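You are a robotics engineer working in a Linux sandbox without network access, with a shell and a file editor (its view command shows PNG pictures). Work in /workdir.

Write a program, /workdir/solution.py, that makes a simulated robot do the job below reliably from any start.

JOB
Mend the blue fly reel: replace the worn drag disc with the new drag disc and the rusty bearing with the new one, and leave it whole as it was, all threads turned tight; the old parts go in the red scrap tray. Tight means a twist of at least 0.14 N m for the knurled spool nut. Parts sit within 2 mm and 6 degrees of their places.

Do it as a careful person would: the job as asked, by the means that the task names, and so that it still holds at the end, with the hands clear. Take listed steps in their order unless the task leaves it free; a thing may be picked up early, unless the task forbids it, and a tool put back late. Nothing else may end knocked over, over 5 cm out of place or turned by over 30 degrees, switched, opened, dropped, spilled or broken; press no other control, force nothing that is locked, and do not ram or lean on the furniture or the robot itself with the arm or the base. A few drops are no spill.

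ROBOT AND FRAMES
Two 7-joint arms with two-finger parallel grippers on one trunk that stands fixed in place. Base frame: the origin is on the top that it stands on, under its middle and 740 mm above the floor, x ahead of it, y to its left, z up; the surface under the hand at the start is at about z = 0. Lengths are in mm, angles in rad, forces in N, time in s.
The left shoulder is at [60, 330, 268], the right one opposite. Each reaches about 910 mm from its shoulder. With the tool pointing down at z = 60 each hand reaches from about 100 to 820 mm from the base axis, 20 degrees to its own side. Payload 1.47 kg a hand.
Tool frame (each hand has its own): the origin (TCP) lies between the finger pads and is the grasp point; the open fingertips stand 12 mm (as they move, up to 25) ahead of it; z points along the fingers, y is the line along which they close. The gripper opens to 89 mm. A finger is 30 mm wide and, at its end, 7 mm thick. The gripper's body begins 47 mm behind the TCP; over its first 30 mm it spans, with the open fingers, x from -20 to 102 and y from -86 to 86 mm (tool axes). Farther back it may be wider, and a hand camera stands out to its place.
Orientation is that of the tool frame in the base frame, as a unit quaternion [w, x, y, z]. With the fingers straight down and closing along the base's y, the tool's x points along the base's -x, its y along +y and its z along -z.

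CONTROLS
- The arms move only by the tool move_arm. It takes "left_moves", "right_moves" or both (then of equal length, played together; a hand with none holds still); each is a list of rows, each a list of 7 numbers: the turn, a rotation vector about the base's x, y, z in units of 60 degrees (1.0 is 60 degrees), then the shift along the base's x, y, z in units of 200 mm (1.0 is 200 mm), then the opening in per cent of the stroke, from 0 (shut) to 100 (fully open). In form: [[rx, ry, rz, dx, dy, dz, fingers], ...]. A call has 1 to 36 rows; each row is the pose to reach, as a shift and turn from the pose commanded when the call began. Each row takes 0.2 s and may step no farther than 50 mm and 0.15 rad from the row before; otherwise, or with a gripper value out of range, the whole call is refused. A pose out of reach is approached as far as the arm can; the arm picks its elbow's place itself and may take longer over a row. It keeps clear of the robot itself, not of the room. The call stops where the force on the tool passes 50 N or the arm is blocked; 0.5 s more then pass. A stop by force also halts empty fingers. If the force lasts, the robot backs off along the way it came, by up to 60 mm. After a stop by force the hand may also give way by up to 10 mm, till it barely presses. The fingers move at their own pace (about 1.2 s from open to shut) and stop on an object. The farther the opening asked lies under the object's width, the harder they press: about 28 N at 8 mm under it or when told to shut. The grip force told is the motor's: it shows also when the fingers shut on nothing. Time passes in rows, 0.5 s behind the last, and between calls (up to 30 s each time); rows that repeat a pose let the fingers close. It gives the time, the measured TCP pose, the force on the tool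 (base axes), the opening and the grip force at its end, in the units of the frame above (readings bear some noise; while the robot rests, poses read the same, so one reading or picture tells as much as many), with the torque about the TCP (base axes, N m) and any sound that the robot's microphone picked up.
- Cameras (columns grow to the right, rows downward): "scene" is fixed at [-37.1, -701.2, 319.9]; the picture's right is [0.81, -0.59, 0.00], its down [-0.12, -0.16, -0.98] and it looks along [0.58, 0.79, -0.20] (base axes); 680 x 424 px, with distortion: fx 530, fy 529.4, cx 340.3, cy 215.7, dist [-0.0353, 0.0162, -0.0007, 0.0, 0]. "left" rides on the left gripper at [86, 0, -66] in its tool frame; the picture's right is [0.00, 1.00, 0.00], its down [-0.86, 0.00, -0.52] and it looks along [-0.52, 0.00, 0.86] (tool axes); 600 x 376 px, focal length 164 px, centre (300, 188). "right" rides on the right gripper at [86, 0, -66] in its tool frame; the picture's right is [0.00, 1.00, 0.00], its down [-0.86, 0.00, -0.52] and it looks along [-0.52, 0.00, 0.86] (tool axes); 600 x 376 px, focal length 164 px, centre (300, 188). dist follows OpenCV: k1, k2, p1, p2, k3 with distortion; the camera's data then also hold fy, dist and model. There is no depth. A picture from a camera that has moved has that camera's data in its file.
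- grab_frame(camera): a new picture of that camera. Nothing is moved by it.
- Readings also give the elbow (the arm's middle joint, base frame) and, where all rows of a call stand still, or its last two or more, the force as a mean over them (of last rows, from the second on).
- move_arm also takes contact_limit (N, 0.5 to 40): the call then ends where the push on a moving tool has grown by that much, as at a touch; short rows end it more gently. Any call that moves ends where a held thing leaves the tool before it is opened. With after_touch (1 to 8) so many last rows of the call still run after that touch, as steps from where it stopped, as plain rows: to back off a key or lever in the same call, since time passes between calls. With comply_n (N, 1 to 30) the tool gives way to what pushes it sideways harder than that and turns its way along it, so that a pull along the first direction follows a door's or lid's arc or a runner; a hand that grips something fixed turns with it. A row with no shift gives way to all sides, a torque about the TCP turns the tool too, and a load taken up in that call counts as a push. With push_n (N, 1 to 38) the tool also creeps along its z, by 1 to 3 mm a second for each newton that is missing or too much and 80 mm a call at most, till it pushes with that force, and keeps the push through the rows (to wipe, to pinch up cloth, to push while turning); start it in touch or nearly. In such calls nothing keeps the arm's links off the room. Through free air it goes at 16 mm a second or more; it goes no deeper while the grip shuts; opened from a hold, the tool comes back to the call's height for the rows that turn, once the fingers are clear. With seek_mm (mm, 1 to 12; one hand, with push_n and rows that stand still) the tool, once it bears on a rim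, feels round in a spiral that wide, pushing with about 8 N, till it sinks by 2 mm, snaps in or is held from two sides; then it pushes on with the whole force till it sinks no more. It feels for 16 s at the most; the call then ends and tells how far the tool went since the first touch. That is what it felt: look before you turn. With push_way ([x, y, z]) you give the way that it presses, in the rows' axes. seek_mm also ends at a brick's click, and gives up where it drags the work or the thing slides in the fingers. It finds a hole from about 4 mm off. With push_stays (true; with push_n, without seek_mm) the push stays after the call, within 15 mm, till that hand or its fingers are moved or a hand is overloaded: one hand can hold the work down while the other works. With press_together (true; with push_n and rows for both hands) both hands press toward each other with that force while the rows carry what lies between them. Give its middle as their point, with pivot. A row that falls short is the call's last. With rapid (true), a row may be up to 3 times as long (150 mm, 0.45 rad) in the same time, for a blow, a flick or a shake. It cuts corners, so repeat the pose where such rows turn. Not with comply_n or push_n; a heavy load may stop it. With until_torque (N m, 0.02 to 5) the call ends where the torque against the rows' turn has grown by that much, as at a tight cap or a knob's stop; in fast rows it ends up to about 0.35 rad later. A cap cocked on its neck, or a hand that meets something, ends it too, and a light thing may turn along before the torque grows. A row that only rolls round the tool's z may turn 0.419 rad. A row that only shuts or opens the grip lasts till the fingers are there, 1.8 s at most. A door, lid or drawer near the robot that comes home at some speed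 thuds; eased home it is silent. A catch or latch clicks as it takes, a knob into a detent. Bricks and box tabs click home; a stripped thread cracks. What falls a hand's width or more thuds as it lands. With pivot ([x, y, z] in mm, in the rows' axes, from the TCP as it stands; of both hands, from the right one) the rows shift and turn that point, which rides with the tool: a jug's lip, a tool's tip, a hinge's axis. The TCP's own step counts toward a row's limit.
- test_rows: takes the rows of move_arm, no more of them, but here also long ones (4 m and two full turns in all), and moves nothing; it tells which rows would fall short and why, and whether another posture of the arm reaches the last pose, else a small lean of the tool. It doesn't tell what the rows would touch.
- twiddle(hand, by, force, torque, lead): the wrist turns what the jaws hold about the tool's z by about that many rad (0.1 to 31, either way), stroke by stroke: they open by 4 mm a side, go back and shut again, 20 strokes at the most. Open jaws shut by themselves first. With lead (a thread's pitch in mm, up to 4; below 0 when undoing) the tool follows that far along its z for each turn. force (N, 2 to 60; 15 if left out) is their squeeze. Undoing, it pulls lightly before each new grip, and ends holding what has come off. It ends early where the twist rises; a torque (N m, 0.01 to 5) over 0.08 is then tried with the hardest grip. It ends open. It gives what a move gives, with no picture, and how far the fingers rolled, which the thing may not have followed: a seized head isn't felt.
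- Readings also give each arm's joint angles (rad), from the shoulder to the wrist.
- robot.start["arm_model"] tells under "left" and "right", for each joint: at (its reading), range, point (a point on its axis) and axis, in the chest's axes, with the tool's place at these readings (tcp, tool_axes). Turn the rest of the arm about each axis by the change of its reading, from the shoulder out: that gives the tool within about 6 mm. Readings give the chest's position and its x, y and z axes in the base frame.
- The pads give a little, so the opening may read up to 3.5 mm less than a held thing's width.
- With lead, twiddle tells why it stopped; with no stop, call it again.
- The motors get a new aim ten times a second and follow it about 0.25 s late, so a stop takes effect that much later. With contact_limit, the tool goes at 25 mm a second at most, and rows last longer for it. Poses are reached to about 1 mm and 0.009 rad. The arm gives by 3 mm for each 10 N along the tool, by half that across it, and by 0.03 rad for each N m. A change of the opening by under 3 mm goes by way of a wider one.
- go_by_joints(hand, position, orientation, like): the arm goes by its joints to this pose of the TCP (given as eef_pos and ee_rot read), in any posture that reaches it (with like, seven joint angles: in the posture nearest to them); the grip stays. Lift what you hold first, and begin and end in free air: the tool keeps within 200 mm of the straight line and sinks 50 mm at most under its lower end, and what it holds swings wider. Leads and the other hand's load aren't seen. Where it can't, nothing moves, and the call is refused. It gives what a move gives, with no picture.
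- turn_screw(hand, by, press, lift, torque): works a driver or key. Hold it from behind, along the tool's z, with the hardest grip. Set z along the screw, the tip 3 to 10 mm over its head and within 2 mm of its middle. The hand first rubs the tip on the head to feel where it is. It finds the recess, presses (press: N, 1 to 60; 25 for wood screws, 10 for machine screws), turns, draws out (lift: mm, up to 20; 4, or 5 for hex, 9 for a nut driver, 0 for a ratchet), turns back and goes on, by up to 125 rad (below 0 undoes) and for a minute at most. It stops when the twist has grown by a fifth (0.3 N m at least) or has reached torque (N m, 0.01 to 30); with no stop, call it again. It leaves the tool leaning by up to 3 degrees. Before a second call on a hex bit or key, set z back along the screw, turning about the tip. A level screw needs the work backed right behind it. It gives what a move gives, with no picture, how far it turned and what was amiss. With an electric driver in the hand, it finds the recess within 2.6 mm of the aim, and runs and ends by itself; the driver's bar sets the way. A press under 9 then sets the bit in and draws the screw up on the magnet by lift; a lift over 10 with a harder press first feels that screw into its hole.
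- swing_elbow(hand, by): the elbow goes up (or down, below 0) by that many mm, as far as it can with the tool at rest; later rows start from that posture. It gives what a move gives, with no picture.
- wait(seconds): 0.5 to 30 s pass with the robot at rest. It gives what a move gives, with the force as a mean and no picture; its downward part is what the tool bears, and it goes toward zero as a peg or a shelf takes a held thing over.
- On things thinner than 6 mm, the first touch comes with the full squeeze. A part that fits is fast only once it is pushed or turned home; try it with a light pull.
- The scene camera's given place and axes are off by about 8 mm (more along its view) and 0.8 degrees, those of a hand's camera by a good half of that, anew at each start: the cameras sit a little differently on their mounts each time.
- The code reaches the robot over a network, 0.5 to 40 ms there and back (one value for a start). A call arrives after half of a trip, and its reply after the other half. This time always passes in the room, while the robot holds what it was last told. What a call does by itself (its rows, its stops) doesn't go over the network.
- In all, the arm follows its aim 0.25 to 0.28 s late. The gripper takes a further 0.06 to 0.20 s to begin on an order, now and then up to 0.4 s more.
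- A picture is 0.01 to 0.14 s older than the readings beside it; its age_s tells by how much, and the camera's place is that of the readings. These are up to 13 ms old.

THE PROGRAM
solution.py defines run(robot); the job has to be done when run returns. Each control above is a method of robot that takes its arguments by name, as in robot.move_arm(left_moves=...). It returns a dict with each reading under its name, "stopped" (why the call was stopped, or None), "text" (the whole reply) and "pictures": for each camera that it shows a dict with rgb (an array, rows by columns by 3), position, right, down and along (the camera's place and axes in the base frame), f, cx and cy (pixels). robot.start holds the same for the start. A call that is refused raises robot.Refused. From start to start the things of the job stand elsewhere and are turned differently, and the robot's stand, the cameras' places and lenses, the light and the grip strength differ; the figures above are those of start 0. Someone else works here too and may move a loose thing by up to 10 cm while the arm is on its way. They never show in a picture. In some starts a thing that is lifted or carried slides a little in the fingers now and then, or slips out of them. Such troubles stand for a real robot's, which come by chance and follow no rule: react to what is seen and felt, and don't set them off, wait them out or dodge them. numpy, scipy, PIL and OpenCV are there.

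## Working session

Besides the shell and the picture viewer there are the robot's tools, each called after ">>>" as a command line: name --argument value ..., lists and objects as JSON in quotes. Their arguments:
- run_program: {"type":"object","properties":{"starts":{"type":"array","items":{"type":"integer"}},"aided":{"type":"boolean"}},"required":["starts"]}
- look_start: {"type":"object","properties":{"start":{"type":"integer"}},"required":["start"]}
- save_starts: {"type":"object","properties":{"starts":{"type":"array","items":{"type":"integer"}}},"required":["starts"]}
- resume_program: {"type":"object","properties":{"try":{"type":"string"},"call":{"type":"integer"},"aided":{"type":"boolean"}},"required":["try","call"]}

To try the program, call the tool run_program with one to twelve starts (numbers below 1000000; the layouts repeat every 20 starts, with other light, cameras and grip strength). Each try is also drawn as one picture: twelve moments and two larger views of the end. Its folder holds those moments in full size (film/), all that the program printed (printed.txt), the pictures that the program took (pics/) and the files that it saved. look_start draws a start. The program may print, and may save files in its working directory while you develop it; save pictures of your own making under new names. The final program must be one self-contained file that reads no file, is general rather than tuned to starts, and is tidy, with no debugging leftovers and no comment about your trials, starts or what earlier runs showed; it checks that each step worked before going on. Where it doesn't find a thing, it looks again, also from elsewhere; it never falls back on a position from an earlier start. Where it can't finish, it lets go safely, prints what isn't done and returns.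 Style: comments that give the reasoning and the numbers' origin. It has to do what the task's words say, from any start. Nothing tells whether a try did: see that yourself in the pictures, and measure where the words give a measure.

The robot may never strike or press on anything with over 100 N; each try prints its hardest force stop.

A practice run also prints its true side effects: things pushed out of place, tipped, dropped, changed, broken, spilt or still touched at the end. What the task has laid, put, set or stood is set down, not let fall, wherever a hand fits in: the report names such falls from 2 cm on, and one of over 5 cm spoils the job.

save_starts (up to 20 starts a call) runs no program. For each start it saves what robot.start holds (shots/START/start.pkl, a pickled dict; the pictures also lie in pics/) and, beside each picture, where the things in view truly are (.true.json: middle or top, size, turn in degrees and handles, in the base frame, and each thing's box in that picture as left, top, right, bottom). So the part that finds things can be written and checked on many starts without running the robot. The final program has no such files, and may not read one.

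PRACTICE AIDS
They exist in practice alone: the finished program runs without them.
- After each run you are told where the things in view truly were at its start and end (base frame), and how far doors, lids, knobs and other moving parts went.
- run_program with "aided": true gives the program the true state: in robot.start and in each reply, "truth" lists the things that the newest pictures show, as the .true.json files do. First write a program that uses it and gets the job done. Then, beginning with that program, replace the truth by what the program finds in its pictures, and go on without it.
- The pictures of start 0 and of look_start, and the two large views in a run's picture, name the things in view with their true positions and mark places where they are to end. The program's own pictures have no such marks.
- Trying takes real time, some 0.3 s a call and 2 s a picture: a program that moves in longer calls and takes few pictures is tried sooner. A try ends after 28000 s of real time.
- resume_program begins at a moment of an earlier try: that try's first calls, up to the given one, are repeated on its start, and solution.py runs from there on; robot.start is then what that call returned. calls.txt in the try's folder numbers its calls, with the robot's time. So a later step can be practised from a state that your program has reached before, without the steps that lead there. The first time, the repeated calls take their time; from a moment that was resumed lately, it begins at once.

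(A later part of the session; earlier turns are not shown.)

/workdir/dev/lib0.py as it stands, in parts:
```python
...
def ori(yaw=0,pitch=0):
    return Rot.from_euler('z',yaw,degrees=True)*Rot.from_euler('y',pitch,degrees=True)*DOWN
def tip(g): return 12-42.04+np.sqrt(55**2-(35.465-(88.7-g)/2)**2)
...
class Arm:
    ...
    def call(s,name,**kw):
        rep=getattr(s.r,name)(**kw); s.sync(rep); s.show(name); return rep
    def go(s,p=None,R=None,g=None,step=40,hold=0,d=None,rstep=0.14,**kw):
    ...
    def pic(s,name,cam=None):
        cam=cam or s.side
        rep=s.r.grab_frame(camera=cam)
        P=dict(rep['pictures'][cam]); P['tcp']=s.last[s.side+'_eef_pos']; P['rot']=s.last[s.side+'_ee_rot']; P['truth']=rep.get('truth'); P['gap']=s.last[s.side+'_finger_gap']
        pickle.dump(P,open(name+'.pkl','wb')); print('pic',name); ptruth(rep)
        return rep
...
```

```bash
cd /workdir; R=$(ls -d runs/* | tail -1); cat $R/log.txt | cut -c1-420
```

```text
ST left [436.2, 300.4, 542.3] [0.679, -0.091, -0.534, 1.175, -0.051, 2.039, -1.442] [90.8, 339.8, 567.0] 2.9
ST right [400.0, -200.7, 330.2] [1.004, -0.461, -0.503, 2.128, -0.222, 1.426, -0.988] [35.6, -416.9, 550.5] 5.8
TEST right [57, -206, 27] 90 {'stopped': None, 'right hand would fall short': "row 2, 3 (row 2: the arm would meet the robot's body; short by 87.0 mm and 0.0 rad; no clear posture reaches the last pose from here; it does with the tool turned by [-0.524, 0.0, 0.0] rad about the base axes)"} 0.9
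TEST right [57, -206, 27] 0 {'stopped': None, 'right hand would fall short': "row 2, 3 (row 2: the arm would meet the robot's body; short by 8.0 mm and 0.0 rad; another posture of the arm reaches the last pose)"} 0.2
TEST right [57, -206, 27] -90 {'stopped': None, 'right hand would fall short': "row 2, 3 (row 2: the arm would meet the robot's body; short by 81.0 mm and 0.0 rad; no clear posture reaches the last pose from here; it does with the tool turned by [-0.367, -0.367, 0.0] rad about the base axes)"} 0.4
TEST right [57, -206, 27] -170 {'stopped': None, 'right hand would fall short': "row 2, 3 (row 2: the arm would meet the robot's body; short by 84.0 mm and 0.0 rad; no clear posture reaches the last pose from here; it does with the tool turned by [-0.524, -0.087, 0.0] rad about the base axes)"} 0.6
TEST right [12, -176, 27] 90 {'stopped': None, 'right hand would fall short': "row 3 (row 3: the arm would meet the robot's body; short by 92.0 mm and 0.0 rad; another posture of the arm reaches the last pose)"} 0.5
TEST right [12, -176, 27] 0 {'stopped': None, 'right hand would fall short': 'row 3 (row 3: joint 2, 4 at its end (1 is at the shoulder); short by 37.0 mm and 0.0 rad; another posture of the arm reaches the last pose)'} 0.3
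TEST right [12, -176, 27] -90 {'stopped': None, 'right hand would fall short': "row 3 (row 3: the arm would meet the robot's body; short by 92.0 mm and 0.0 rad; another posture of the arm reaches the last pose)"} 0.4
TEST right [12, -176, 27] -170 {'stopped': None, 'right hand would fall short': "row 2, 3 (row 2: the arm would meet the robot's body; short by 114.0 mm and 0.0 rad; no clear posture reaches the last pose from here; it does with the tool turned by [-0.157, -0.209, 0.0] rad about the base axes)"} 0.6
TEST right [19, -103, 25] 90 {'stopped': None, 'right hand would fall short': "row 3 (row 3: the arm would meet the robot's body; short by 35.0 mm and 0.0 rad; no clear posture reaches the last pose from here)"} 0.5
TEST right [19, -103, 25] 0 {'stopped': None, 'right hand would fall short': "row 3 (row 3: the arm would meet the robot's body; short by 52.0 mm and 0.0 rad; no clear posture reaches the last pose from here; it does with the tool turned by [0.262, 0.0, 0.0] rad about the base axes)"} 0.3
TEST right [19, -103, 25] -90 {'stopped': None, 'right hand would fall short': "row 3 (row 3: the arm would meet the robot's body; short by 39.0 mm and 0.0 rad; no clear posture reaches the last pose from here)"} 0.5
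TEST right [19, -103, 25] -170 {'stopped': None, 'every row is in reach': ''} 0.6
TEST right [148, 0, 50] 90 {'stopped': None, 'every row is in reach': ''} 0.1
TEST right [148, 0, 50] 0 {'stopped': None, 'every row is in reach': ''} 0.1
TEST right [148, 0, 50] -90 {'stopped': None, 'every row is in reach': ''} 0.1
TEST right [148, 0, 50] -170 {'stopped': None, 'every row is in reach': ''} 0.1
TEST right [735, -30, 27] 90 {'stopped': None, 'right hand would fall short': 'row 2, 3 (row 2: the arm is stretched; short by 34.0 mm and 0.0 rad; no clear posture reaches the last pose from here; it does with the tool turned by [0.367, -0.367, 0.0] rad about the base axes)'} 0.5
TEST right [735, -30, 27] 0 {'stopped': None, 'right hand would fall short': 'row 2, 3 (row 2: the arm is stretched; short by 33.0 mm and 0.0 rad; no clear posture reaches the last pose from here; it does with the tool turned by [0.367, -0.367, 0.0] rad about the base axes)'} 0.3
TEST right [735, -30, 27] -90 {'stopped': None, 'right hand would fall short': 'row 2, 3 (row 2: the arm is stretched; short by 34.0 mm and 0.0 rad; no clear posture reaches the last pose from here; it does with the tool turned by [0.367, -0.367, 0.0] rad about the base axes)'} 0.5
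TEST right [735, -30, 27] -170 {'stopped': None, 'right hand would fall short': 'row 2, 3 (row 2: the arm is stretched; short by 29.0 mm and 0.0 rad; no clear posture reaches the last pose from here; it does with the tool turned by [0.087, -0.524, 0.0] rad about the base axes)'} 0.6
TEST left [57, -206, 27] -90 {'stopped': None, 'left hand would fall short': 'row 2, 3 (row 2: the arm would meet the other arm; short by 35.0 mm and 0.0 rad; no clear posture reaches the last pose from here; it does with the tool turned by [-0.524, 0.0, 0.0] rad about the base axes)'} 0.6
TEST left [57, -206, 27] 0 {'stopped': None, 'left hand would fall short': 'row 2, 3 (row 2: the arm would meet the other arm; short by 64.0 mm and 0.0 rad; no clear posture reaches the last pose from here; it does with the tool turned by [-0.524, 0.0, 0.0] rad about the base axes)'} 0.5
TEST left [57, -206, 27] 90 {'stopped': None, 'left hand would fall short': 'row 2, 3 (row 2: the arm would meet the other arm; short by 35.0 mm and 0.0 rad; no clear posture reaches the last pose from here; it does with the tool turned by [-0.524, 0.0, 0.0] rad about the base axes)'} 0.6
TEST left [12, -176, 27] -90 {'stopped': None, 'left hand would fall short': 'row 2, 3 (row 2: the arm would meet the other arm; short by 13.0 mm and 0.0 rad; no clear posture reaches the last pose from here; it does with the tool turned by [-0.262, 0.0, 0.0] rad about the base axes)'} 0.6
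TEST left [12, -176, 27] 0 {'stopped': None, 'left hand would fall short': 'row 2, 3 (row 2: the arm would meet the other arm; short by 62.0 mm and 0.0 rad; no clear posture reaches the last pose from here; it does with the tool turned by [-0.192, -0.192, 0.0] rad about the base axes)'} 0.6
TEST left [12, -176, 27] 90 {'stopped': None, 'left hand would fall short': 'row 2, 3 (row 2: the arm would meet the other arm; short by 14.0 mm and 0.0 rad; no clear posture reaches the last pose from here; it does with the tool turned by [0.0, -0.262, 0.0] rad about the base axes)'} 0.7
ST right [330.3, -199.6, 150.1] [0.703, -0.504, -0.257, 2.737, -0.157, 0.901, -0.997] [-4.4, -404.7, 545.0] 7.3
N 0.0 {} [ 0. -0.  0.] [ 0.4 -0.1  0. ] [ 0.5 -0.1  0. ] [ 0.2  0.  -0. ]
N 0.0 {} [ 0. -0.  0.] [ 0.5 -0.1  0. ] [ 0.5 -0.1  0. ] [ 0.2  0.  -0. ]
N 0.0 {} [ 0.  0. -0.] [ 0.5 -0.1  0. ] [ 0.5 -0.1  0. ] [ 0.2  0.  -0. ]
N 0.2 {} [-0.2 -0.1  0. ] [ 0.7 -0.  -0. ] [ 0.7 -0.  -0. ] [ 0.2  0.  -0. ]
N 0.2 {} [-0.2 -0.  -0.1] [-0.2 -0.3  0.1] [-0.2 -0.3 -0. ] [ 0.2  0.  -0. ]
N 0.2 {} [-0.2 -0.1 -0.1] [-0.1 -0.4 -1.3] [ 0.  -0.4 -1.2] [ 0.2  0.  -0. ]
N 0.2 {} [ 0.1  0.2 -0. ] [-0.1 -0.6 -1.2] [-0.1 -0.6 -1.2] [ 0.2  0.  -0. ]
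N 0.2 {} [ 0.2 -0.1  0. ] [-0.2 -0.5 -1.3] [-0.2 -0.5 -1.3] [ 0.2  0.  -0. ]
N 0.2 {} [ 0.2  0.  -0.1] [-0.8  0.7  0.1] [-0.4  0.9 -0.1] [ 0.2  0.  -0. ]
N 0.2 {} [-0.2 -0.1  0. ] [-0.3  0.9 -0.3] [-0.2  0.9 -0.3] [ 0.2  0.  -0. ]
N 0.2 {} [-0.2 -0.  -0. ] [-0.1  0.9 -0.3] [-0.   0.9 -0.3] [ 0.2  0.  -0. ]
N 1 {} [0.8 0.3 0.5] [-0.7  0.1  0.3] [-0.5 -0.3  0.2] [0.2 0.  0.1]
N 1 {} [-0.6 -0.1  0.8] [0.  0.7 0.5] [0.  0.6 0.4] [ 0.2  0.  -0. ]
N 1 {} [ 0.6 -0.5  0.6] [-0.3  0.2 -0.1] [-0.3  0.2 -0. ] [ 0.2  0.  -0. ]
N 1 {} [0.9 0.5 0.2] [-0.3  0.3 -0.5] [-0.3  0.3 -0.4] [ 0.2  0.  -0. ]
N 1 {} [-0.1  0.6  0.8] [ 0.1 -0.2 -0.2] [-0.  -0.3 -0.3] [ 0.2  0.  -0. ]
N 1 {} [0.8 0.6 0.2] [ 0.2 -0.4 -0.2] [ 0.3 -0.3  0. ] [ 0.  0. -0.]
N 1 {} [-0.9 -0.   0.5] [ 1.  -0.5  0.3] [ 1.1 -0.4 -0. ] [ 0.2  0.  -0. ]
N 1 {} [-0.9  0.3  0.3] [ 0.2  0.1 -0.4] [ 0.2  0.  -0.4] [ 0.2  0.  -0. ]
N 3 {} [ 1.4 -2.3 -1.3] [-0.3 -0.5 -0.3] [-0.3 -0.4 -0.2] [ 0.2  0.  -0. ]
N 3 {} [-0.6 -1.6  2.4] [-1.3  0.4  0.5] [-1.2  0.4  0.4] [ 0.2  0.  -0. ]
N 3 {} [-2.3  1.5 -1.2] [-0.5  0.4  0.7] [-0.5  0.3  0.7] [ 0.2  0.  -0. ]
N 3 {} [2.2 1.8 0.9] [-1.  -0.6 -0.3] [-1.  -0.7 -0.2] [ 0.2  0.  -0. ]
N 3 {} [-2.9  0.1  0.9] [-0.9  0.5 -0.6] [-0.8  0.5 -0.5] [ 0.2  0.  -0. ]
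N 3 {} [ 1.4 -0.9  2.5] [-1.   1.9  0. ] [-1.   1.8 -0.2] [ 0.2  0.  -0. ]
N 3 {} [-2.3 -1.1  1.6] [-1.2  1.7 -0.3] [-1.1  1.8 -0.3] [ 0.2  0.  -0. ]
N 3 {} [0.1 3.  0.3] [-1.   0.9 -0.4] [-0.9  0.9 -0.2] [ 0.2  0.  -0. ]
N 10 {} [-4.8 -2.9 -8.3] [-0.4  0.5 -0.5] [-0.4  0.3 -0.8] [ 0.1 -0.1  0.1]
N 10 {} [-8.3  4.1  3.8] [-0.3 -0.8 -0.6] [-0.1 -1.  -0.5] [ 0.1 -0.1  0.1]
N 10 {} [ 5.7 -3.3  7.5] [-0.3 -2.  -1.1] [-0.7 -1.9 -0.7] [ 0.2  0.  -0. ]
N 10 {} [-1.7  9.5 -2.6] [-0.9 -1.5 -1.3] [-0.9 -1.7 -1.3] [ 0.  0. -0.]
N 10 {} [-5.7  1.9  8. ] [-0.6 -1.6 -0.2] [-0.4 -1.7 -0.4] [ 0.1 -0.1  0.1]
N 10 {} [ 1.1 -4.  -9.1] [-1.  -1.4  0.2] [-1.  -1.3 -0. ] [ 0.2  0.  -0. ]
N 10 {} [-7.8  2.8  5.5] [-0.3 -1.1 -0.4] [-0.1 -1.2 -0.3] [ 0.1 -0.1  0.1]
N 10 {} [-1.2 -7.7  6.3] [ 0.6 -0.8 -0.8] [ 0.6 -0.6 -0.9] [ 0.2  0.  -0. ]
N 10 {'contact_limit': 5} [-8.  -4.5  3.9] [ 0.9 -0.2 -0.6] [ 0.9 -0.2 -0.7] [ 0.1 -0.1  0.1]
N 10 {'contact_limit': 5} [-9.6  1.6 -2.5] [ 0.6 -0.7  0.1] [ 0.8 -0.7  0.2] [ 0.1 -0.1 -0. ]
N 10 {'contact_limit': 5} [ 4.5 -3.1  8.4] [-0.1  0.5  0.1] [-0.2  0.5 -0.1] [ 0.2  0.  -0. ]
N 10 {'contact_limit': 5} [ 4.  -4.3  8.1] [-0.4 -0.4  0.1] [-0.4 -0.3  0.1] [ 0.2  0.  -0. ]
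N 10 {'contact_limit': 5} [4.5 5.2 7.2] [-1.2  0.3 -0.1] [-1.2  0.1 -0.2] [0.2 0.  0.1]
N 10 {'contact_limit': 5} [6.8 7.3 0.7] [0.3 0.2 0.3] [0.3 0.2 0.2] [0.2 0.  0.1]
ST right [57.4, -206.1, 99.4] [3.047, -1.031, -0.855, 3.014, 2.334, -1.117, -1.766] [298.7, -313.9, 446.7] 82.8
TEST right [57, -206, 27] 0 {'stopped': None, 'every row is in reach': ''} 0.3
ST right [12.0, -176.3, 100.1] [3.046, -0.581, -0.838, 2.824, 2.553, -0.826, -1.986] [194.0, -302.4, 529.7] 84.0
TEST right [12, -176, 27] 0 {'stopped': None, 'every row is in reach': ''} 0.1
```

```bash
cd /workdir
mkdir -p src; cat > dev/v0.py <<'E'
import numpy as np, cv2, pickle
from scipy.spatial.transform import Rotation as Rot
from scipy.optimize import least_squares
from scipy import ndimage
from PIL import Image
class V:
    def __init__(s,f):
        P=pickle.load(open(f,'rb')); s.P=P; s.im=P['rgb'].astype(np.float32); s.name=f
        A=np.array([P['right'],P['down'],P['along']]).T; u,_,vt=np.linalg.svd(A); s.A0=u@vt; s.c0=np.array(P['position']); s.set(np.zeros(7))
    def set(s,m):
        s.A=s.A0@Rot.from_rotvec(m[3:6]).as_matrix(); s.c=s.c0+s.A0@m[:3]; s.f=s.P['f']*(1+m[6])
    def proj(s,X):
        q=(X-s.c)@s.A
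        return q[...,:2]/q[...,2:]*s.f+[s.P['cx']-.5,s.P['cy']-.5]
    def samp(s,uv):
        uv=uv.astype(np.float32); return cv2.remap(s.im,uv[...,0],uv[...,1],cv2.INTER_CUBIC)
    def rect(s,c,z,half,res):
        a=np.arange(-half,half+1e-6,res); X,Y=np.meshgrid(c[0]-a,c[1]-a,indexing='ij')
        return np.clip(s.samp(s.proj(np.stack([X,Y,X*0+z],-1))),0,255).astype(np.uint8)
E
python3 - <<'E'
import sys; sys.path.insert(0,'dev')
from v0 import *
ims=[]
for f,z in (('runs/002_start0/r3.pkl',12),('runs/002_start0/r3.pkl',58),('runs/002_start0/r4.pkl',12),('runs/002_start0/r4.pkl',58),('runs/006_start0/d3.pkl',54),('runs/006_start0/d1.pkl',54)):
    v=V(f); im=v.rect((348,0),z,110,0.4).copy()
    for k in range(-100,101,20):
        p=int((k+110)/0.4); im[p,::3]=(0,255,0); im[::3,p]=(0,255,0)
    ims.append(im)
Image.fromarray(np.vstack([np.hstack(ims[::2]),np.hstack(ims[1::2])])).save('pics/m1.png')
E
```

```text
(no output)
```

View /workdir/pics/m1.png

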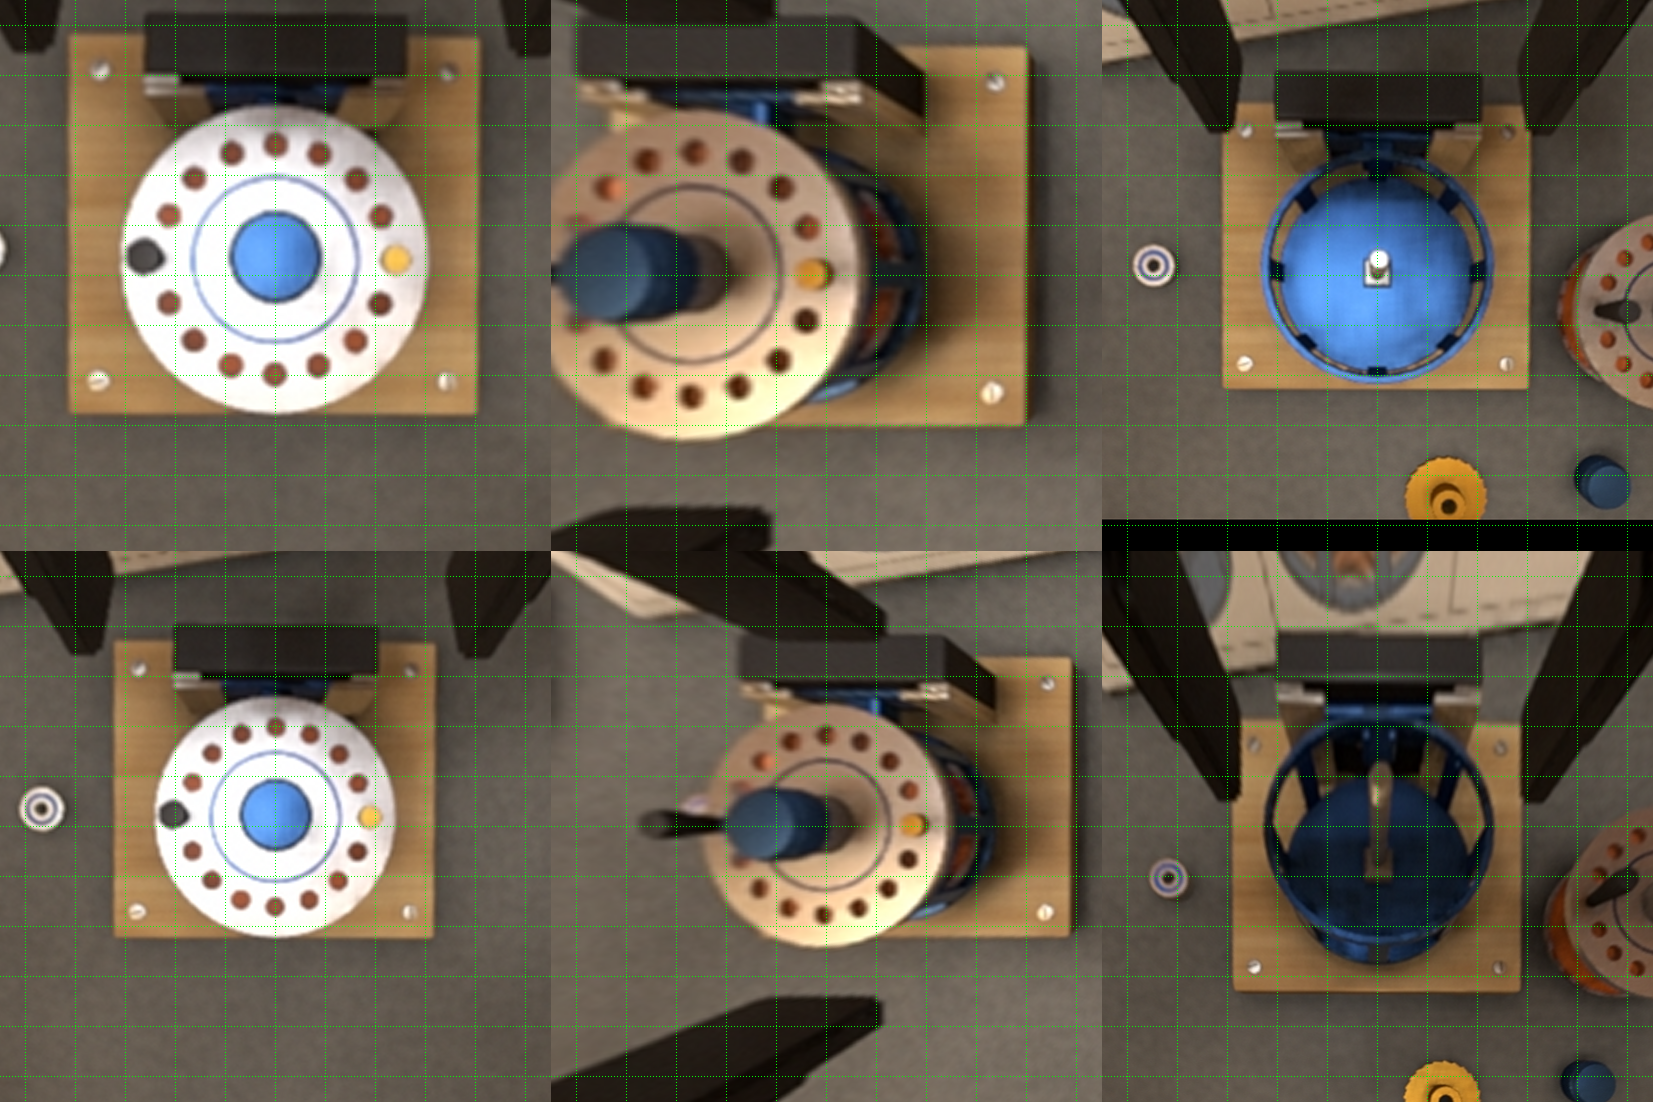

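```bash
cd /workdir; cat >> dev/v0.py <<'E'
def find(v,P,T,reach,kind):
    uv=v.proj(P); t=v.proj(P+0.1*T)-uv; t/=np.linalg.norm(t,axis=1,keepdims=True)
    n=np.stack([-t[:,1],t[:,0]],1)   # outward for CCW curves seen from above
    s=np.arange(-reach-2,reach+2.01,0.25)
    pr=v.samp(uv[:,None]+s[None,:,None]*n[:,None])
    if kind=='line': g=ndimage.gaussian_filter1d(np.log(np.maximum(pr[...,0],0)+8),3,axis=1,order=2)*16
    elif kind=='wood': g=-ndimage.gaussian_filter1d(pr[...,0]-0.5*pr[...,2],2.5,axis=1,order=1)*4
    else: g=np.linalg.norm(ndimage.gaussian_filter1d(pr,2.5,axis=1,order=1),axis=2)*4
    k=np.argmax(g[:,8:-8],1)+8; i=np.arange(len(P))
    a,b,c=g[i,k-1],g[i,k],g[i,k+1]; ok=(b>=a)&(b>=c)&(b>0.3*np.median(b))
    off=s[k]+0.25*0.5*(a-c)/np.minimum(a-2*b+c,-1e-9)
    return uv+off[:,None]*n,n,ok
def circle(r,z,n=60):
    a=np.linspace(0,2*np.pi,n,endpoint=False)
    return np.stack([r*np.cos(a),r*np.sin(a),a*0+z],1),np.stack([-np.sin(a),np.cos(a),a*0],1)
def seg(p,q,z,n=25):
    t=np.linspace(0.04,0.96,n)[:,None]; p=np.array([*p,z]); q=np.array([*q,z])
    return p+t*(q-p),np.tile((q-p)/np.linalg.norm(q-p),(n,1))
E
cat > dev/ba.py <<'E'
import sys; sys.path.insert(0,'dev')
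from v0 import *
sp=['runs/002_start0/r%d.pkl'%i for i in range(1,6)]+['runs/005_start0/s%d.pkl'%i for i in (1,2,3,4)]
fs=sp+['runs/006_start0/%s%d.pkl'%(a,i) for a in 'ad' for i in (1,2,3)]
vs=[V(f) for f in fs]
def model(x,v):
    cx,cy,w,f,b,zb,rr,zr,ro,zo=x[7:]
    M=[(seg((-f,-w),(b,-w),zb),'wood'),(seg((b,w),(-f,w),zb),'wood'),(seg((-f,w),(-f,-w),zb),'wood'),(seg((b,-w),(b,-62),zb,5),'wood'),(seg((b,62),(b,w),zb,5),'wood')]
    if v.name in sp: M+=[(circle(rr,zr),'line'),(circle(ro,zo),'any')]
    return [(P+[cx,cy,0],T,k) for (P,T),k in M]
x=np.array([0,-3,0,0,0,0,0,348,0,82,59,91,12,26.5,58,49,58.])
for reach in (5,3,2,1.5):
    obs=[]
    for v in vs:
        v.set(x[:7]); obs.append([find(v,P,T,reach,k) for P,T,k in model(x,v)])
    def res(x,sep=False):
        r=[]
        for v,o in zip(vs,obs):
            v.set(x[:7]); r.append([(((v.proj(P)-q)*n).sum(1))[ok] for (P,T,k),(q,n,ok) in zip(model(x,v),o)])
        return r if sep else np.concatenate(sum(r,[]))
    x=least_squares(res,x,loss='cauchy',f_scale=reach/8,x_scale='jac').x
    print(np.round(x[:3],2),np.round(np.degrees(x[3:6]),2),round(x[6],4),np.round(x[7:],2))
for v,r in zip(vs,res(x,True)): print(v.name[-6:],[ '%.2f/%.2f'%(np.median(a),np.median(abs(a))) for a in r if len(a)])
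E
python3 dev/ba.py
```

```text
[ 2.16 -2.   -7.02] [ 0.47 -0.46 -0.4 ] 0.001 [347.59   0.49  84.96  62.11  94.96  10.3   26.88  56.36  50.25  56.17]
[ 2.15 -2.06 -6.98] [ 0.45 -0.46 -0.39] 0.002 [347.63   0.46  84.87  62.06  94.88  10.27  26.92  56.22  50.24  56.05]
[ 2.12 -2.06 -6.93] [ 0.44 -0.46 -0.38] 0.0023 [347.65   0.45  84.82  62.05  94.82  10.29  26.9   56.21  50.22  56.03]
[ 2.08 -2.09 -6.86] [ 0.43 -0.45 -0.38] 0.0027 [347.68   0.43  84.77  62.03  94.75  10.28  26.89  56.19  50.2   55.98]
r1.pkl ['-0.04/0.04', '0.17/0.17', '-0.17/0.17', '-0.04/0.07', '0.12/0.12', '0.04/0.26', '0.05/0.33']
r2.pkl ['-0.03/0.07', '0.10/0.11', '-0.53/0.53', '0.11/0.11', '0.07/0.07', '-0.11/0.29', '0.03/0.41']
r3.pkl ['0.17/0.17', '-0.15/0.15', '0.10/0.11', '0.24/0.24', '0.24/0.24', '-0.04/0.11', '-0.09/0.18']
r4.pkl ['-0.02/0.06', '-0.33/0.63', '0.06/0.12', '0.01/0.01', '-0.66/1.10', '0.01/0.06', '-0.18/0.19']
r5.pkl ['0.11/0.11', '0.20/0.36', '0.27/0.27', '-0.18/0.18', '0.19/1.17', '0.02/0.07', '-0.06/0.10']
s1.pkl ['-0.01/0.04', '-0.02/0.04', '0.25/0.25', '-0.07/0.07', '-0.03/0.03', '0.02/0.06', '0.02/0.20']
s2.pkl ['0.11/0.11', '-0.21/0.28', '0.18/0.18', '-0.22/0.22', '-0.35/0.38', '0.00/0.19', '0.22/0.38']
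s3.pkl ['-0.34/0.34', '0.03/0.06', '-0.08/0.23', '-1.06/1.06', '-1.20/1.20', '0.02/0.16', '0.09/0.31']
s4.pkl ['0.20/0.20', '-0.06/0.07', '0.47/0.47', '-0.05/0.06', '0.12/0.12', '-0.02/0.09', '0.06/0.11']
a1.pkl ['0.01/0.08', '0.03/0.07', '-0.04/0.17', '-0.07/0.07', '-0.24/0.25']
a2.pkl ['-0.23/0.23', '-0.05/0.08', '0.13/0.13', '-0.24/0.24', '-0.53/0.53']
a3.pkl ['-0.08/0.10', '0.18/0.18', '0.43/0.43', '0.02/0.06', '0.02/0.02']
d1.pkl ['0.06/0.08', '0.19/0.19', '-0.04/0.06', '0.01/0.16', '-0.21/0.21']
d2.pkl ['-0.13/0.13', '-0.04/0.07', '-0.34/0.34', '-0.21/0.49', '-0.25/0.51']
d3.pkl ['0.20/0.20', '-0.20/0.20', '-0.10/0.10', '-0.01/0.02', '0.13/0.13']
```

```bash
cd /workdir
cat > dev/e6.py <<'E'
def settle(a,p,R=None):
    a.go(p,R)
    for i in range(8):
        e=np.array(p)-a.p; e[2]=0
        n=np.linalg.norm(e)
        if n<0.3: break
        a.go(d=e*(min(1,0.45/n) if n<0.8 else 0.6))
def pick(a,xy,w,ztip,yaw=0):
    a.go([xy[0],xy[1],130],ori(yaw),g=w+10); z=ztip+tip(w)+0.3
    a.go([xy[0],xy[1],z+14]); settle(a,[xy[0],xy[1],z])
    a.go(g=w-10); a.pic('g%d'%w); off=a.p[2]
    a.go(d=[0,0,100]); return off
def put(a,w,off,seat,err,**kw):
    settle(a,[347.7+err[0],0.3+err[1],74+off+2.5],ori(0)); a.pic('o%d'%w)
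    a.go(d=[0,0,0],hold=1,**kw); print('bottom',a.p[2]-off); a.pic('p%d'%w)
    for i in range(2):
        if a.p[2]-off>seat+1:
            a.go(d=[0,0,0],hold=14,push_n=8,comply_n=2); print('bottom',a.p[2]-off)
    a.go(g=w+7); a.go(d=[0,0,130-a.p[2]],step=10); a.pic('q%d'%w)
def run(robot):
    a=Arm(robot,'right')
    off=pick(a,[364,-241],50,1.5,22); put(a,50,off,25,[0,0],push_n=8,seek_mm=3)
    off=pick(a,[220,-41],19,5.5); put(a,19,off,34,[0,0],push_n=8,seek_mm=3)
    off=pick(a,[354,125],22,1.2); put(a,22,off,45,[1.5,1],push_n=8,seek_mm=4)
    off=pick(a,[329,-150],25,29.5); put(a,25,off,28,[-1,1],push_n=8,seek_mm=4)
    off=pick(a,[231,-130],28,1.5)
    settle(a,[347.7,0.3,74+off+2.5],ori(0)); a.pic('o28')
    a.go(d=[0,0,0],hold=1,push_n=6,seek_mm=2); a.pic('p28')
    a.go(d=[0,0,0],R=ori(-170),push_n=6,until_torque=0.12,rstep=0.3); a.pic('q28')
    a.go(d=[0,0,3],step=1,contact_limit=4)
    for i in range(4):
        rep=a.call('twiddle',hand='right',by=31,force=20,lead=1.25,torque=0.22); a.pic('t%d'%i)
        if rep['stopped']: break
    a.go(g=18)
    a.go(d=[0,0,0],R=Rot.from_euler('z',-20,degrees=True)*a.R,rstep=0.012,until_torque=0.2); a.call('wait',seconds=1); a.pic('u')
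    a.go(g=40); a.go(d=[0,0,80])
E
cat dev/lib0.py dev/e6.py > solution.py
```

```text
(no output)
```

>>> resume_program --try "runs/006_start0" --call 141 --aided true

```text
start 0: the program ran to its end; ended at 641 s after 112 calls; force stops 0; side effects: none; picture: runs/008_start0/film.png
truly, at the start (base frame, mm): new drag disc middle [364.0, -241.0, 5.0], turned -158.0 degrees; new bearing middle [354.0, 125.0, 4.0], turned -43.0 degrees; reel spool middle [348.0, 0.0, 52.0], turned -90.0 degrees; knurled spool nut middle [348.0, 0.0, 72.0], turned -90.0 degrees; red scrap tray top [448.0, 300.0, 4.0], turned -93.0 degrees; scrap tray middle [448.0, 300.0, 11.0], turned -93.0 degrees; reel leaflet middle [598.0, -26.0, 133.0], turned -80.0 degrees
truly, at the end (base frame, mm): new drag disc middle [348.0, 0.0, 30.0], turned -180.0 degrees; new bearing middle [348.0, 0.0, 49.0], turned -43.0 degrees; reel spool middle [348.0, 0.0, 52.0], turned -82.0 degrees; knurled spool nut middle [348.0, 0.0, 72.0], turned -100.0 degrees; worn drag disc middle [449.0, 259.0, 15.0], turned -92.0 degrees; rusty bearing middle [439.0, 267.0, 8.0], turned -68.0 degrees; red scrap tray top [447.0, 292.0, 4.0], turned -92.0 degrees; reel leaflet middle [598.0, -26.0, 133.0], turned -80.0 degrees; scrap tray middle [447.0, 292.0, 11.0], turned -92.0 degrees
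 asked for
pic t2
   T {'name': 'new drag disc', 'centre': [348.0, 0.0, 30.0], 'size': [50.0, 50.0, 9.0], 'yaw': -180.0, 'tilt': 0, 'foot_top_z': [25.0, 34.0]}
   T {'name': 'new bearing', 'centre': [348.0, 0.0, 49.0], 'size': [22.0, 22.0, 7.0], 'yaw': -43.0, 'tilt': 0, 'foot_top_z': [45.0, 52.0]}
   T {'name': 'reel spool', 'centre': [348.0, 0.0, 52.0], 'size': [100.0, 100.0, 48.0], 'yaw': -82.0, 'tilt': 0, 'foot_top_z': [28.0, 76.0]}
   T {'name': 'knurled spool nut', 'centre': [348.0, 0.0, 72.0], 'size': [28.0, 28.0, 12.0], 'yaw': -100.0, 'tilt': 0, 'foot_top_z': [66.0, 78.0]}
   T {'name': 'worn drag disc', 'centre': [449.0, 259.0, 15.0], 'size': [50.0, 50.0, 9.0], 'yaw': -92.0, 'tilt': 14, 'foot_top_z': [1.0, 28.0]}
   T {'name': 'rusty bearing', 'centre': [439.0, 267.0, 8.0], 'size': [22.0, 22.0, 7.0], 'yaw': -68.0, 'tilt': 0, 'foot_top_z': [4.0, 11.0]}
go 635.2 [348.0, 0.2, 91.9] [  0.4   0.5 170.4] F [0.6, 0.5, -0.8] T [-0.02, 0.0, -0.03] gap 28.2 24.9 None
go 636.2 [347.9, 0.2, 91.9] [  0.4   0.5 169.9] F [1.0, -0.9, -0.3] T [-0.03, -0.02, -0.03] gap 28.2 25.1 stopped in row 3 (right hand): the torque grew by the amount asked; the commanded pose is now the measured one
      > stopped in row 3 (right hand): the torque grew by the amount asked; the commanded pose is now the measured one
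wait 637.7 [347.9, 0.2, 91.9] [  0.4   0.5 169.9] F [-0.5, -0.7, 1.3] T [0.02, 0.02, 0.02] gap 28.2 25.1 None
pic u
   T {'name': 'new drag disc', 'centre': [348.0, 0.0, 30.0], 'size': [50.0, 50.0, 9.0], 'yaw': -180.0, 'tilt': 0, 'foot_top_z': [25.0, 34.0]}
   T {'name': 'new bearing', 'centre': [348.0, 0.0, 49.0], 'size': [22.0, 22.0, 7.0], 'yaw': -43.0, 'tilt': 0, 'foot_top_z': [45.0, 52.0]}
   T {'name': 'reel spool', 'centre': [348.0, 0.0, 52.0], 'size': [100.0, 100.0, 48.0], 'yaw': -82.0, 'tilt': 0, 'foot_top_z': [28.0, 76.0]}
   T {'name': 'knurled spool nut', 'centre': [348.0, 0.0, 72.0], 'size': [28.0, 28.0, 12.0], 'yaw': -100.0, 'tilt': 0, 'foot_top_z': [66.0, 78.0]}
   T {'name': 'worn drag disc', 'centre': [449.0, 259.0, 15.0], 'size': [50.0, 50.0, 9.0], 'yaw': -92.0, 'tilt': 14, 'foot_top_z': [1.0, 28.0]}
   T {'name': 'rusty bearing', 'centre': [439.0, 267.0, 8.0], 'size': [22.0, 22.0, 7.0], 'yaw': -68.0, 'tilt': 0, 'foot_top_z': [4.0, 11.0]}
go 638.9 [347.9, 0.2, 91.8] [  0.4   0.5 169.9] F [0.4, 0.3, -0.2] T [-0.04, 0.0, 0.02] gap 40.1 0.1 None
go 640.5 [347.5, 1.9, 172.1] [  0.4   0.4 169.9] F [-0.3, 0.3, 0.6] T [-0.03, 0.0, -0.02] gap 40.1 0.1 None
```

```bash
cd /workdir; R=$(ls -d runs/* | tail -1); grep -v "^left_\|> stopped" $R/printed.txt | sed "s/the commanded pose now.*//; s/'size': [^]]*], //; s/'name'://; s/'centre'://" | awk '!/^   T/ || !s[$0]++' | grep -B1 -v "^go.*None$" | grep -v "^--" | cut -c1-230
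```

```text
go 354.4 [363.6, -240.5, 24.5] [ 0.1  0.1 22.1] F [0.0, 1.1, -0.1] T [0.03, 0.01, -0.04] gap 50.0 25.9 None
pic g50
   T { 'new drag disc',  [364.0, -240.0, 5.0], 'yaw': -158.0, 'tilt': 0, 'foot_top_z': [0.0, 9.0]}
   T { 'new bearing',  [354.0, 125.0, 4.0], 'yaw': -43.0, 'tilt': 0, 'foot_top_z': [0.0, 7.0]}
   T { 'reel spool',  [330.0, -150.0, 24.0], 'yaw': -90.0, 'tilt': 0, 'foot_top_z': [0.0, 49.0]}
   T { 'knurled spool nut',  [231.0, -131.0, 6.0], 'yaw': -105.0, 'tilt': 0, 'foot_top_z': [0.0, 12.0]}
   T { 'worn drag disc',  [449.0, 259.0, 15.0], 'yaw': -92.0, 'tilt': 14, 'foot_top_z': [1.0, 28.0]}
go 364.9 [348.1, 0.1, 102.1] [ 0.1 -0.2 -0. ] F [0.6, -0.4, 0.3] T [-0.01, -0.03, -0.03] gap 50.0 25.6 None
pic o50
   T { 'new drag disc',  [349.0, 0.0, 82.0], 'yaw': -180.0, 'tilt': 0, 'foot_top_z': [78.0, 87.0]}
   T { 'clutch plate',  [221.0, -39.0, 6.0], 'yaw': -89.0, 'tilt': 0, 'foot_top_z': [0.0, 11.0]}
   T { 'rusty bearing',  [439.0, 267.0, 8.0], 'yaw': -68.0, 'tilt': 0, 'foot_top_z': [4.0, 11.0]}
go 385.3 [347.3, 0.7, 48.4] [-0.3 -0.6 -0.2] F [-2.2, 1.2, 8.5] T [0.12, 0.0, 0.09] gap 50.0 25.4 None
      > the right tool went since the first touch: [-0.5, 0.1, -1.0]
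bottom 23.9
pic p50
   T { 'new drag disc',  [348.0, 0.0, 30.0], 'yaw': 180.0, 'tilt': 0, 'foot_top_z': [25.0, 34.0]}
go 389.2 [347.6, -3.0, 126.4] [-0.6 -0.3 -0.2] F [0.1, -0.8, 1.4] T [-0.01, -0.05, 0.05] gap 56.9 0.0 None
pic q50
go 396.0 [220.1, -40.9, 31.3] [ 0.2 -0.   0.2] F [0.8, 0.2, 2.0] T [0.04, 0.0, 0.0] gap 18.9 23.2 None
pic g19
   T { 'clutch plate',  [221.0, -41.0, 6.0], 'yaw': -89.0, 'tilt': 0, 'foot_top_z': [0.0, 11.0]}
go 399.3 [347.6, 0.3, 106.4] [-0.3 -0.  -0.3] F [-0.4, 0.2, 0.0] T [-0.04, 0.0, -0.01] gap 18.9 22.5 None
pic o19
   T { 'clutch plate',  [348.0, 0.0, 81.0], 'yaw': -90.0, 'tilt': 1, 'foot_top_z': [75.0, 87.0]}
go 409.3 [347.4, -0.9, 64.7] [ 1.1 -0.3 -0.6] F [0.4, 0.3, 0.0] T [0.0, 0.0, 0.01] gap 18.9 22.9 stopped in row 2 (right hand): it sank and bears again, or is held from two sides; the commanded pose is now the measured one
      > the right tool went since the first touch: [-0.3, -1.4, -0.6]
bottom 33.400000000000006
pic p19
   T { 'new drag disc',  [348.0, 0.0, 30.0], 'yaw': -180.0, 'tilt': 0, 'foot_top_z': [25.0, 34.0]}
   T { 'clutch plate',  [348.0, 0.0, 40.0], 'yaw': -90.0, 'tilt': 0, 'foot_top_z': [34.0, 45.0]}
go 412.4 [348.6, -0.5, 130.3] [ 1.3 -0.5 -0.6] F [0.0, 0.4, -0.8] T [-0.01, -0.01, -0.02] gap 25.9 0.1 None
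pic q19
go 422.1 [353.8, 124.7, 26.8] [-0.2  0.1  0.2] F [0.0, 0.5, -0.6] T [-0.01, 0.04, 0.0] gap 21.3 23.1 None
pic g22
   T { 'new bearing',  [354.0, 124.0, 4.0], 'yaw': -43.0, 'tilt': 0, 'foot_top_z': [0.0, 7.0]}
go 426.8 [349.1, 1.4, 101.9] [-0.1 -0.  -0.3] F [-0.6, 0.6, -0.1] T [0.04, 0.0, 0.01] gap 21.3 23.2 None
pic o22
   T { 'new bearing',  [350.0, 1.0, 78.0], 'yaw': -44.0, 'tilt': 0, 'foot_top_z': [74.0, 81.0]}
go 433.1 [346.8, 0.3, 72.7] [-0.3 -0.7 -0.2] F [-0.3, 0.6, -0.5] T [0.02, 0.02, -0.01] gap 21.3 23.6 stopped in row 2 (right hand): it sank and bears again, or is held from two sides; the commanded pose is now the measured one
      > the right tool went since the first touch: [-3.3, -1.6, -29.1]
bottom 45.900000000000006
pic p22
   T { 'new bearing',  [348.0, 0.0, 49.0], 'yaw': -44.0, 'tilt': 0, 'foot_top_z': [45.0, 52.0]}
go 436.3 [347.2, -0.2, 129.3] [-0.3 -0.8 -0.3] F [0.0, -1.3, -1.1] T [-0.04, 0.0, -0.01] gap 28.5 0.1 None
pic q22
go 443.1 [328.9, -149.9, 54.1] [ 0.1 -0.   0.1] F [-0.9, 0.4, 0.5] T [-0.06, -0.01, 0.0] gap 24.7 26.7 None
pic g25
   T { 'reel spool',  [330.0, -150.0, 24.0], 'yaw': -90.0, 'tilt': 0, 'foot_top_z': [0.0, 48.0]}
go 452.9 [347.4, 1.5, 129.3] [0.2 0.1 0.1] F [-0.5, -0.4, -1.4] T [0.01, -0.02, 0.05] gap 24.7 27.3 None
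pic o25
   T { 'reel spool',  [349.0, 2.0, 99.0], 'yaw': -90.0, 'tilt': 0, 'foot_top_z': [75.0, 124.0]}
go 460.4 [346.1, 0.2, 81.7] [ 0.  -0.2 -0.1] F [-0.4, -0.8, 1.8] T [-0.01, 0.01, 0.0] gap 24.7 26.9 stopped in row 2 (right hand): it sank and bears again, or is held from two sides; the commanded pose is now the measured one
      > the right tool went since the first touch: [-1.0, -2.0, -21.8]
bottom 27.6
pic p25
   T { 'reel spool',  [348.0, 0.0, 52.0], 'yaw': -90.0, 'tilt': 0, 'foot_top_z': [27.0, 76.0]}
go 463.1 [347.2, 0.4, 129.8] [ 0.  -0.2 -0.1] F [0.2, -0.3, 0.1] T [0.03, 0.0, -0.01] gap 32.3 0.0 None
pic q25
   T { 'reel spool',  [348.0, 1.0, 52.0], 'yaw': -90.0, 'tilt': 0, 'foot_top_z': [28.0, 76.0]}
go 467.9 [230.9, -130.2, 27.7] [-0.1 -0.1 -0.1] F [-0.2, 0.8, 0.8] T [0.0, -0.04, -0.03] gap 26.8 22.2 None
pic g28
   T { 'knurled spool nut',  [231.0, -130.0, 6.0], 'yaw': -105.0, 'tilt': 0, 'foot_top_z': [0.0, 12.0]}
go 472.8 [347.6, 0.3, 103.8] [0.3 0.2 0. ] F [-0.2, -0.1, -0.9] T [0.02, 0.01, 0.03] gap 26.8 22.4 None
pic o28
   T { 'knurled spool nut',  [348.0, 0.0, 82.0], 'yaw': -105.0, 'tilt': 1, 'foot_top_z': [76.0, 88.0]}
go 482.9 [347.1, -0.0, 100.8] [ 0.2  0.  -0.5] F [-1.6, 1.1, 0.5] T [-0.01, 0.04, -0.04] gap 26.8 22.4 stopped in row 2 (right hand): it sank and bears again, or is held from two sides; the commanded pose is now the measured one
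      > the right tool went since the first touch: [-0.2, 0.0, -0.6]
pic p28
   T { 'knurled spool nut',  [348.0, 0.0, 79.0], 'yaw': -105.0, 'tilt': 0, 'foot_top_z': [74.0, 85.0]}
go 485.4 [348.7, 0.3, 100.2] [   0.     0.  -170.2] F [-0.7, -2.2, 5.6] T [-0.04, 0.04, 0.02] gap 27.3 22.8 None
pic q28
   T { 'knurled spool nut',  [348.0, 0.0, 79.0], 'yaw': 85.0, 'tilt': 0, 'foot_top_z': [73.0, 85.0]}
go 486.6 [348.7, 0.2, 100.2] [ 0.000e+00  1.000e-01 -1.701e+02] F [3.4, 0.2, -0.7] T [-0.04, -0.08, -0.04] gap 27.3 21.9 None
twiddle 549.3 [347.9, 0.7, 96.2] [-0.4 -0.2 69.4] F [-0.5, -0.3, -0.5] T [0.01, 0.02, 0.01] gap 41.3 0.0 None
      > fingers rolled: 17.802
      > strokes: 7
pic t0
   T { 'knurled spool nut',  [348.0, 0.0, 75.0], 'yaw': 145.0, 'tilt': 0, 'foot_top_z': [70.0, 81.0]}
twiddle 610.6 [348.0, 0.2, 92.6] [-0.3  0.9 79. ] F [-0.1, -0.3, -1.0] T [0.03, -0.02, -0.01] gap 41.3 0.0 None
      > fingers rolled: 15.533
      > strokes: 6
pic t1
   T { 'knurled spool nut',  [348.0, 0.0, 72.0], 'yaw': -25.0, 'tilt': 0, 'foot_top_z': [67.0, 78.0]}
twiddle 633.8 [348.0, 0.2, 91.9] [  0.4   0.5 170.4] F [-0.4, -0.1, -0.4] T [0.01, 0.0, -0.01] gap 40.8 0.1 the twist at the wrist rose to the torque asked for
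      > fingers rolled: 1.117
      > strokes: 3
pic t2
   T { 'new bearing',  [348.0, 0.0, 49.0], 'yaw': -43.0, 'tilt': 0, 'foot_top_z': [45.0, 52.0]}
   T { 'reel spool',  [348.0, 0.0, 52.0], 'yaw': -82.0, 'tilt': 0, 'foot_top_z': [28.0, 76.0]}
   T { 'knurled spool nut',  [348.0, 0.0, 72.0], 'yaw': -100.0, 'tilt': 0, 'foot_top_z': [66.0, 78.0]}
go 635.2 [348.0, 0.2, 91.9] [  0.4   0.5 170.4] F [0.6, 0.5, -0.8] T [-0.02, 0.0, -0.03] gap 28.2 24.9 None
go 636.2 [347.9, 0.2, 91.9] [  0.4   0.5 169.9] F [1.0, -0.9, -0.3] T [-0.03, -0.02, -0.03] gap 28.2 25.1 stopped in row 3 (right hand): the torque grew by the amount asked; the commanded pose is now the measured one
wait 637.7 [347.9, 0.2, 91.9] [  0.4   0.5 169.9] F [-0.5, -0.7, 1.3] T [0.02, 0.02, 0.02] gap 28.2 25.1 None
pic u
```

```bash
cd /workdir
python3 - <<'E'
import pickle,glob,numpy as np,cv2
from PIL import Image
ims=[]
for s in [9,10,11,12,13,14,15,16,17,19]:
    d=pickle.load(open(f'shots/{s}/start.pkl','rb'))
    for k in ('left','right'):
        ims.append(cv2.resize(d['pictures'][k]['rgb'],None,fx=.75,fy=.75,interpolation=cv2.INTER_AREA))
Image.fromarray(np.vstack([np.hstack(ims[i:i+4]) for i in range(0,20,4)])).save('pics/m1.png')
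import sys; sys.path.insert(0,'dev'); import json
for s in sorted(int(s.split('/')[-1]) for s in glob.glob('shots/*')):
    d=pickle.load(open(f'shots/{s}/start.pkl','rb')); T={}
    for c in ['scene','left','right']:
        for t in json.load(open(f'shots/{s}/pics/000_{c}.true.json'))['things']: T[t['name']]=t
    P=d['pictures']['right']; im=cv2.blur(P['rgb'].astype(np.float32),(3,3))
    def col(X):
        q=(np.array(X,float)-P['position'])@np.array([P['right'],P['down'],P['along']]).T; u,v=(q[:2]/q[2]*P['f']+[300,188]).astype(int)
        return im[v,u] if 0<=u<600 and 0<=v<376 else np.full(3,np.nan)
    c=np.array(T['reel spool']['centre']); c[2]=0; y=np.radians(T['reel spool']['yaw']); ex=np.array([np.cos(y),np.sin(y),0]); ey=np.array([-ex[1],ex[0],0])
    tab=np.nanmedian([col(c+ex*a+ey*b) for a in (130,200,270,330) for b in (0,50,100)],0)
    def f(x): l=np.log(x+4)-np.log(tab+4); return '%5.2f %5.2f %5.2f'%(l.mean(),l[0]-l[2],l[1]-(l[0]+l[2])/2)
    print(s,tab.round(),'wood',f(col(c+ex*70+ey*40+[0,0,10])),'|tray',f(col(T['scrap tray']['centre'])),'|cork',f(col(np.array(T['new drag disc']['centre'])+[18,0,4])),'|nut',f(col(c+[0,0,78])))
E
```

```text
0 [93. 85. 77.] wood  0.21  0.52  0.07 |tray -0.15  1.27 -0.37 |cork  0.44  0.23  0.00 |nut  0.53 -1.09  0.02
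1 [84. 80. 74.] wood  0.46  0.44  0.07 |tray -0.15  1.34 -0.38 |cork  0.08  0.00 -0.01 |nut  0.38 -0.82 -0.02
2 [129. 124. 117.] wood  0.13  0.49  0.08 |tray -0.25  1.23 -0.35 |cork  0.51  0.21  0.04 |nut -0.02 -0.59  0.02
3 [111. 106.  98.] wood   nan   nan   nan |tray -0.19  1.22 -0.35 |cork   nan   nan   nan |nut   nan   nan   nan
4 [98. 96. 94.] wood  0.33  0.46  0.06 |tray -0.18  1.27 -0.37 |cork  0.37  0.53  0.06 |nut -0.11 -0.64  0.01
5 [92. 87. 82.] wood  0.34  0.46  0.07 |tray -0.02  1.24 -0.37 |cork  0.66  0.41  0.05 |nut  0.52 -1.09  0.03
6 [118. 114. 107.] wood   nan   nan   nan |tray   nan   nan   nan |cork  0.14  0.28  0.03 |nut   nan   nan   nan
7 [91. 84. 77.] wood  0.29  0.22 -0.06 |tray  0.01  1.01 -0.40 |cork  0.43  0.46  0.05 |nut -0.31 -0.68 -0.08
8 [106.  99.  95.] wood  0.23  0.50  0.07 |tray -0.20  1.30 -0.36 |cork  0.31  0.64  0.08 |nut -0.14 -0.64  0.02
9 [85. 78. 71.] wood  0.10  0.24 -0.04 |tray  0.01  1.11 -0.41 |cork  0.59  0.43  0.05 |nut -0.39 -0.92 -0.03
10 [99. 92. 85.] wood  0.27  0.46  0.07 |tray -0.09  1.19 -0.36 |cork  0.37  0.48  0.06 |nut  0.33 -0.87  0.01
11 [116. 114. 113.] wood  0.36  0.40  0.04 |tray -0.21  1.26 -0.37 |cork  0.31  0.48  0.05 |nut  0.42 -0.78  0.06
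12 [87. 78. 72.] wood  0.30  0.50  0.07 |tray -0.06  1.25 -0.37 |cork  0.52  0.57  0.08 |nut  0.47 -0.99  0.01
13 [131. 125. 117.] wood  0.23  0.46  0.06 |tray -0.15  1.20 -0.35 |cork  0.61  0.11  0.04 |nut  0.45 -0.62  0.03
14 [112. 106. 102.] wood  0.16  0.54  0.09 |tray -0.16  1.21 -0.36 |cork  0.46  0.51  0.07 |nut -0.29 -0.44  0.00
15 [99. 95. 89.] wood  0.30  0.49  0.08 |tray -0.29  1.37 -0.38 |cork  0.38  0.42  0.04 |nut  0.10 -0.98  0.00
16 [72. 65. 59.] wood  0.44  0.47  0.08 |tray  0.02  1.25 -0.34 |cork  0.75  0.31  0.03 |nut  0.25 -1.04  0.00
17 [93. 89. 88.] wood  0.33  0.50  0.08 |tray  0.02  1.21 -0.36 |cork  0.53  0.57  0.07 |nut  0.26 -1.02  0.02
19 [113. 110. 105.] wood  0.41  0.39  0.05 |tray -0.19  1.32 -0.36 |cork  0.46  0.43  0.04 |nut -0.80 -0.94 -0.06
```

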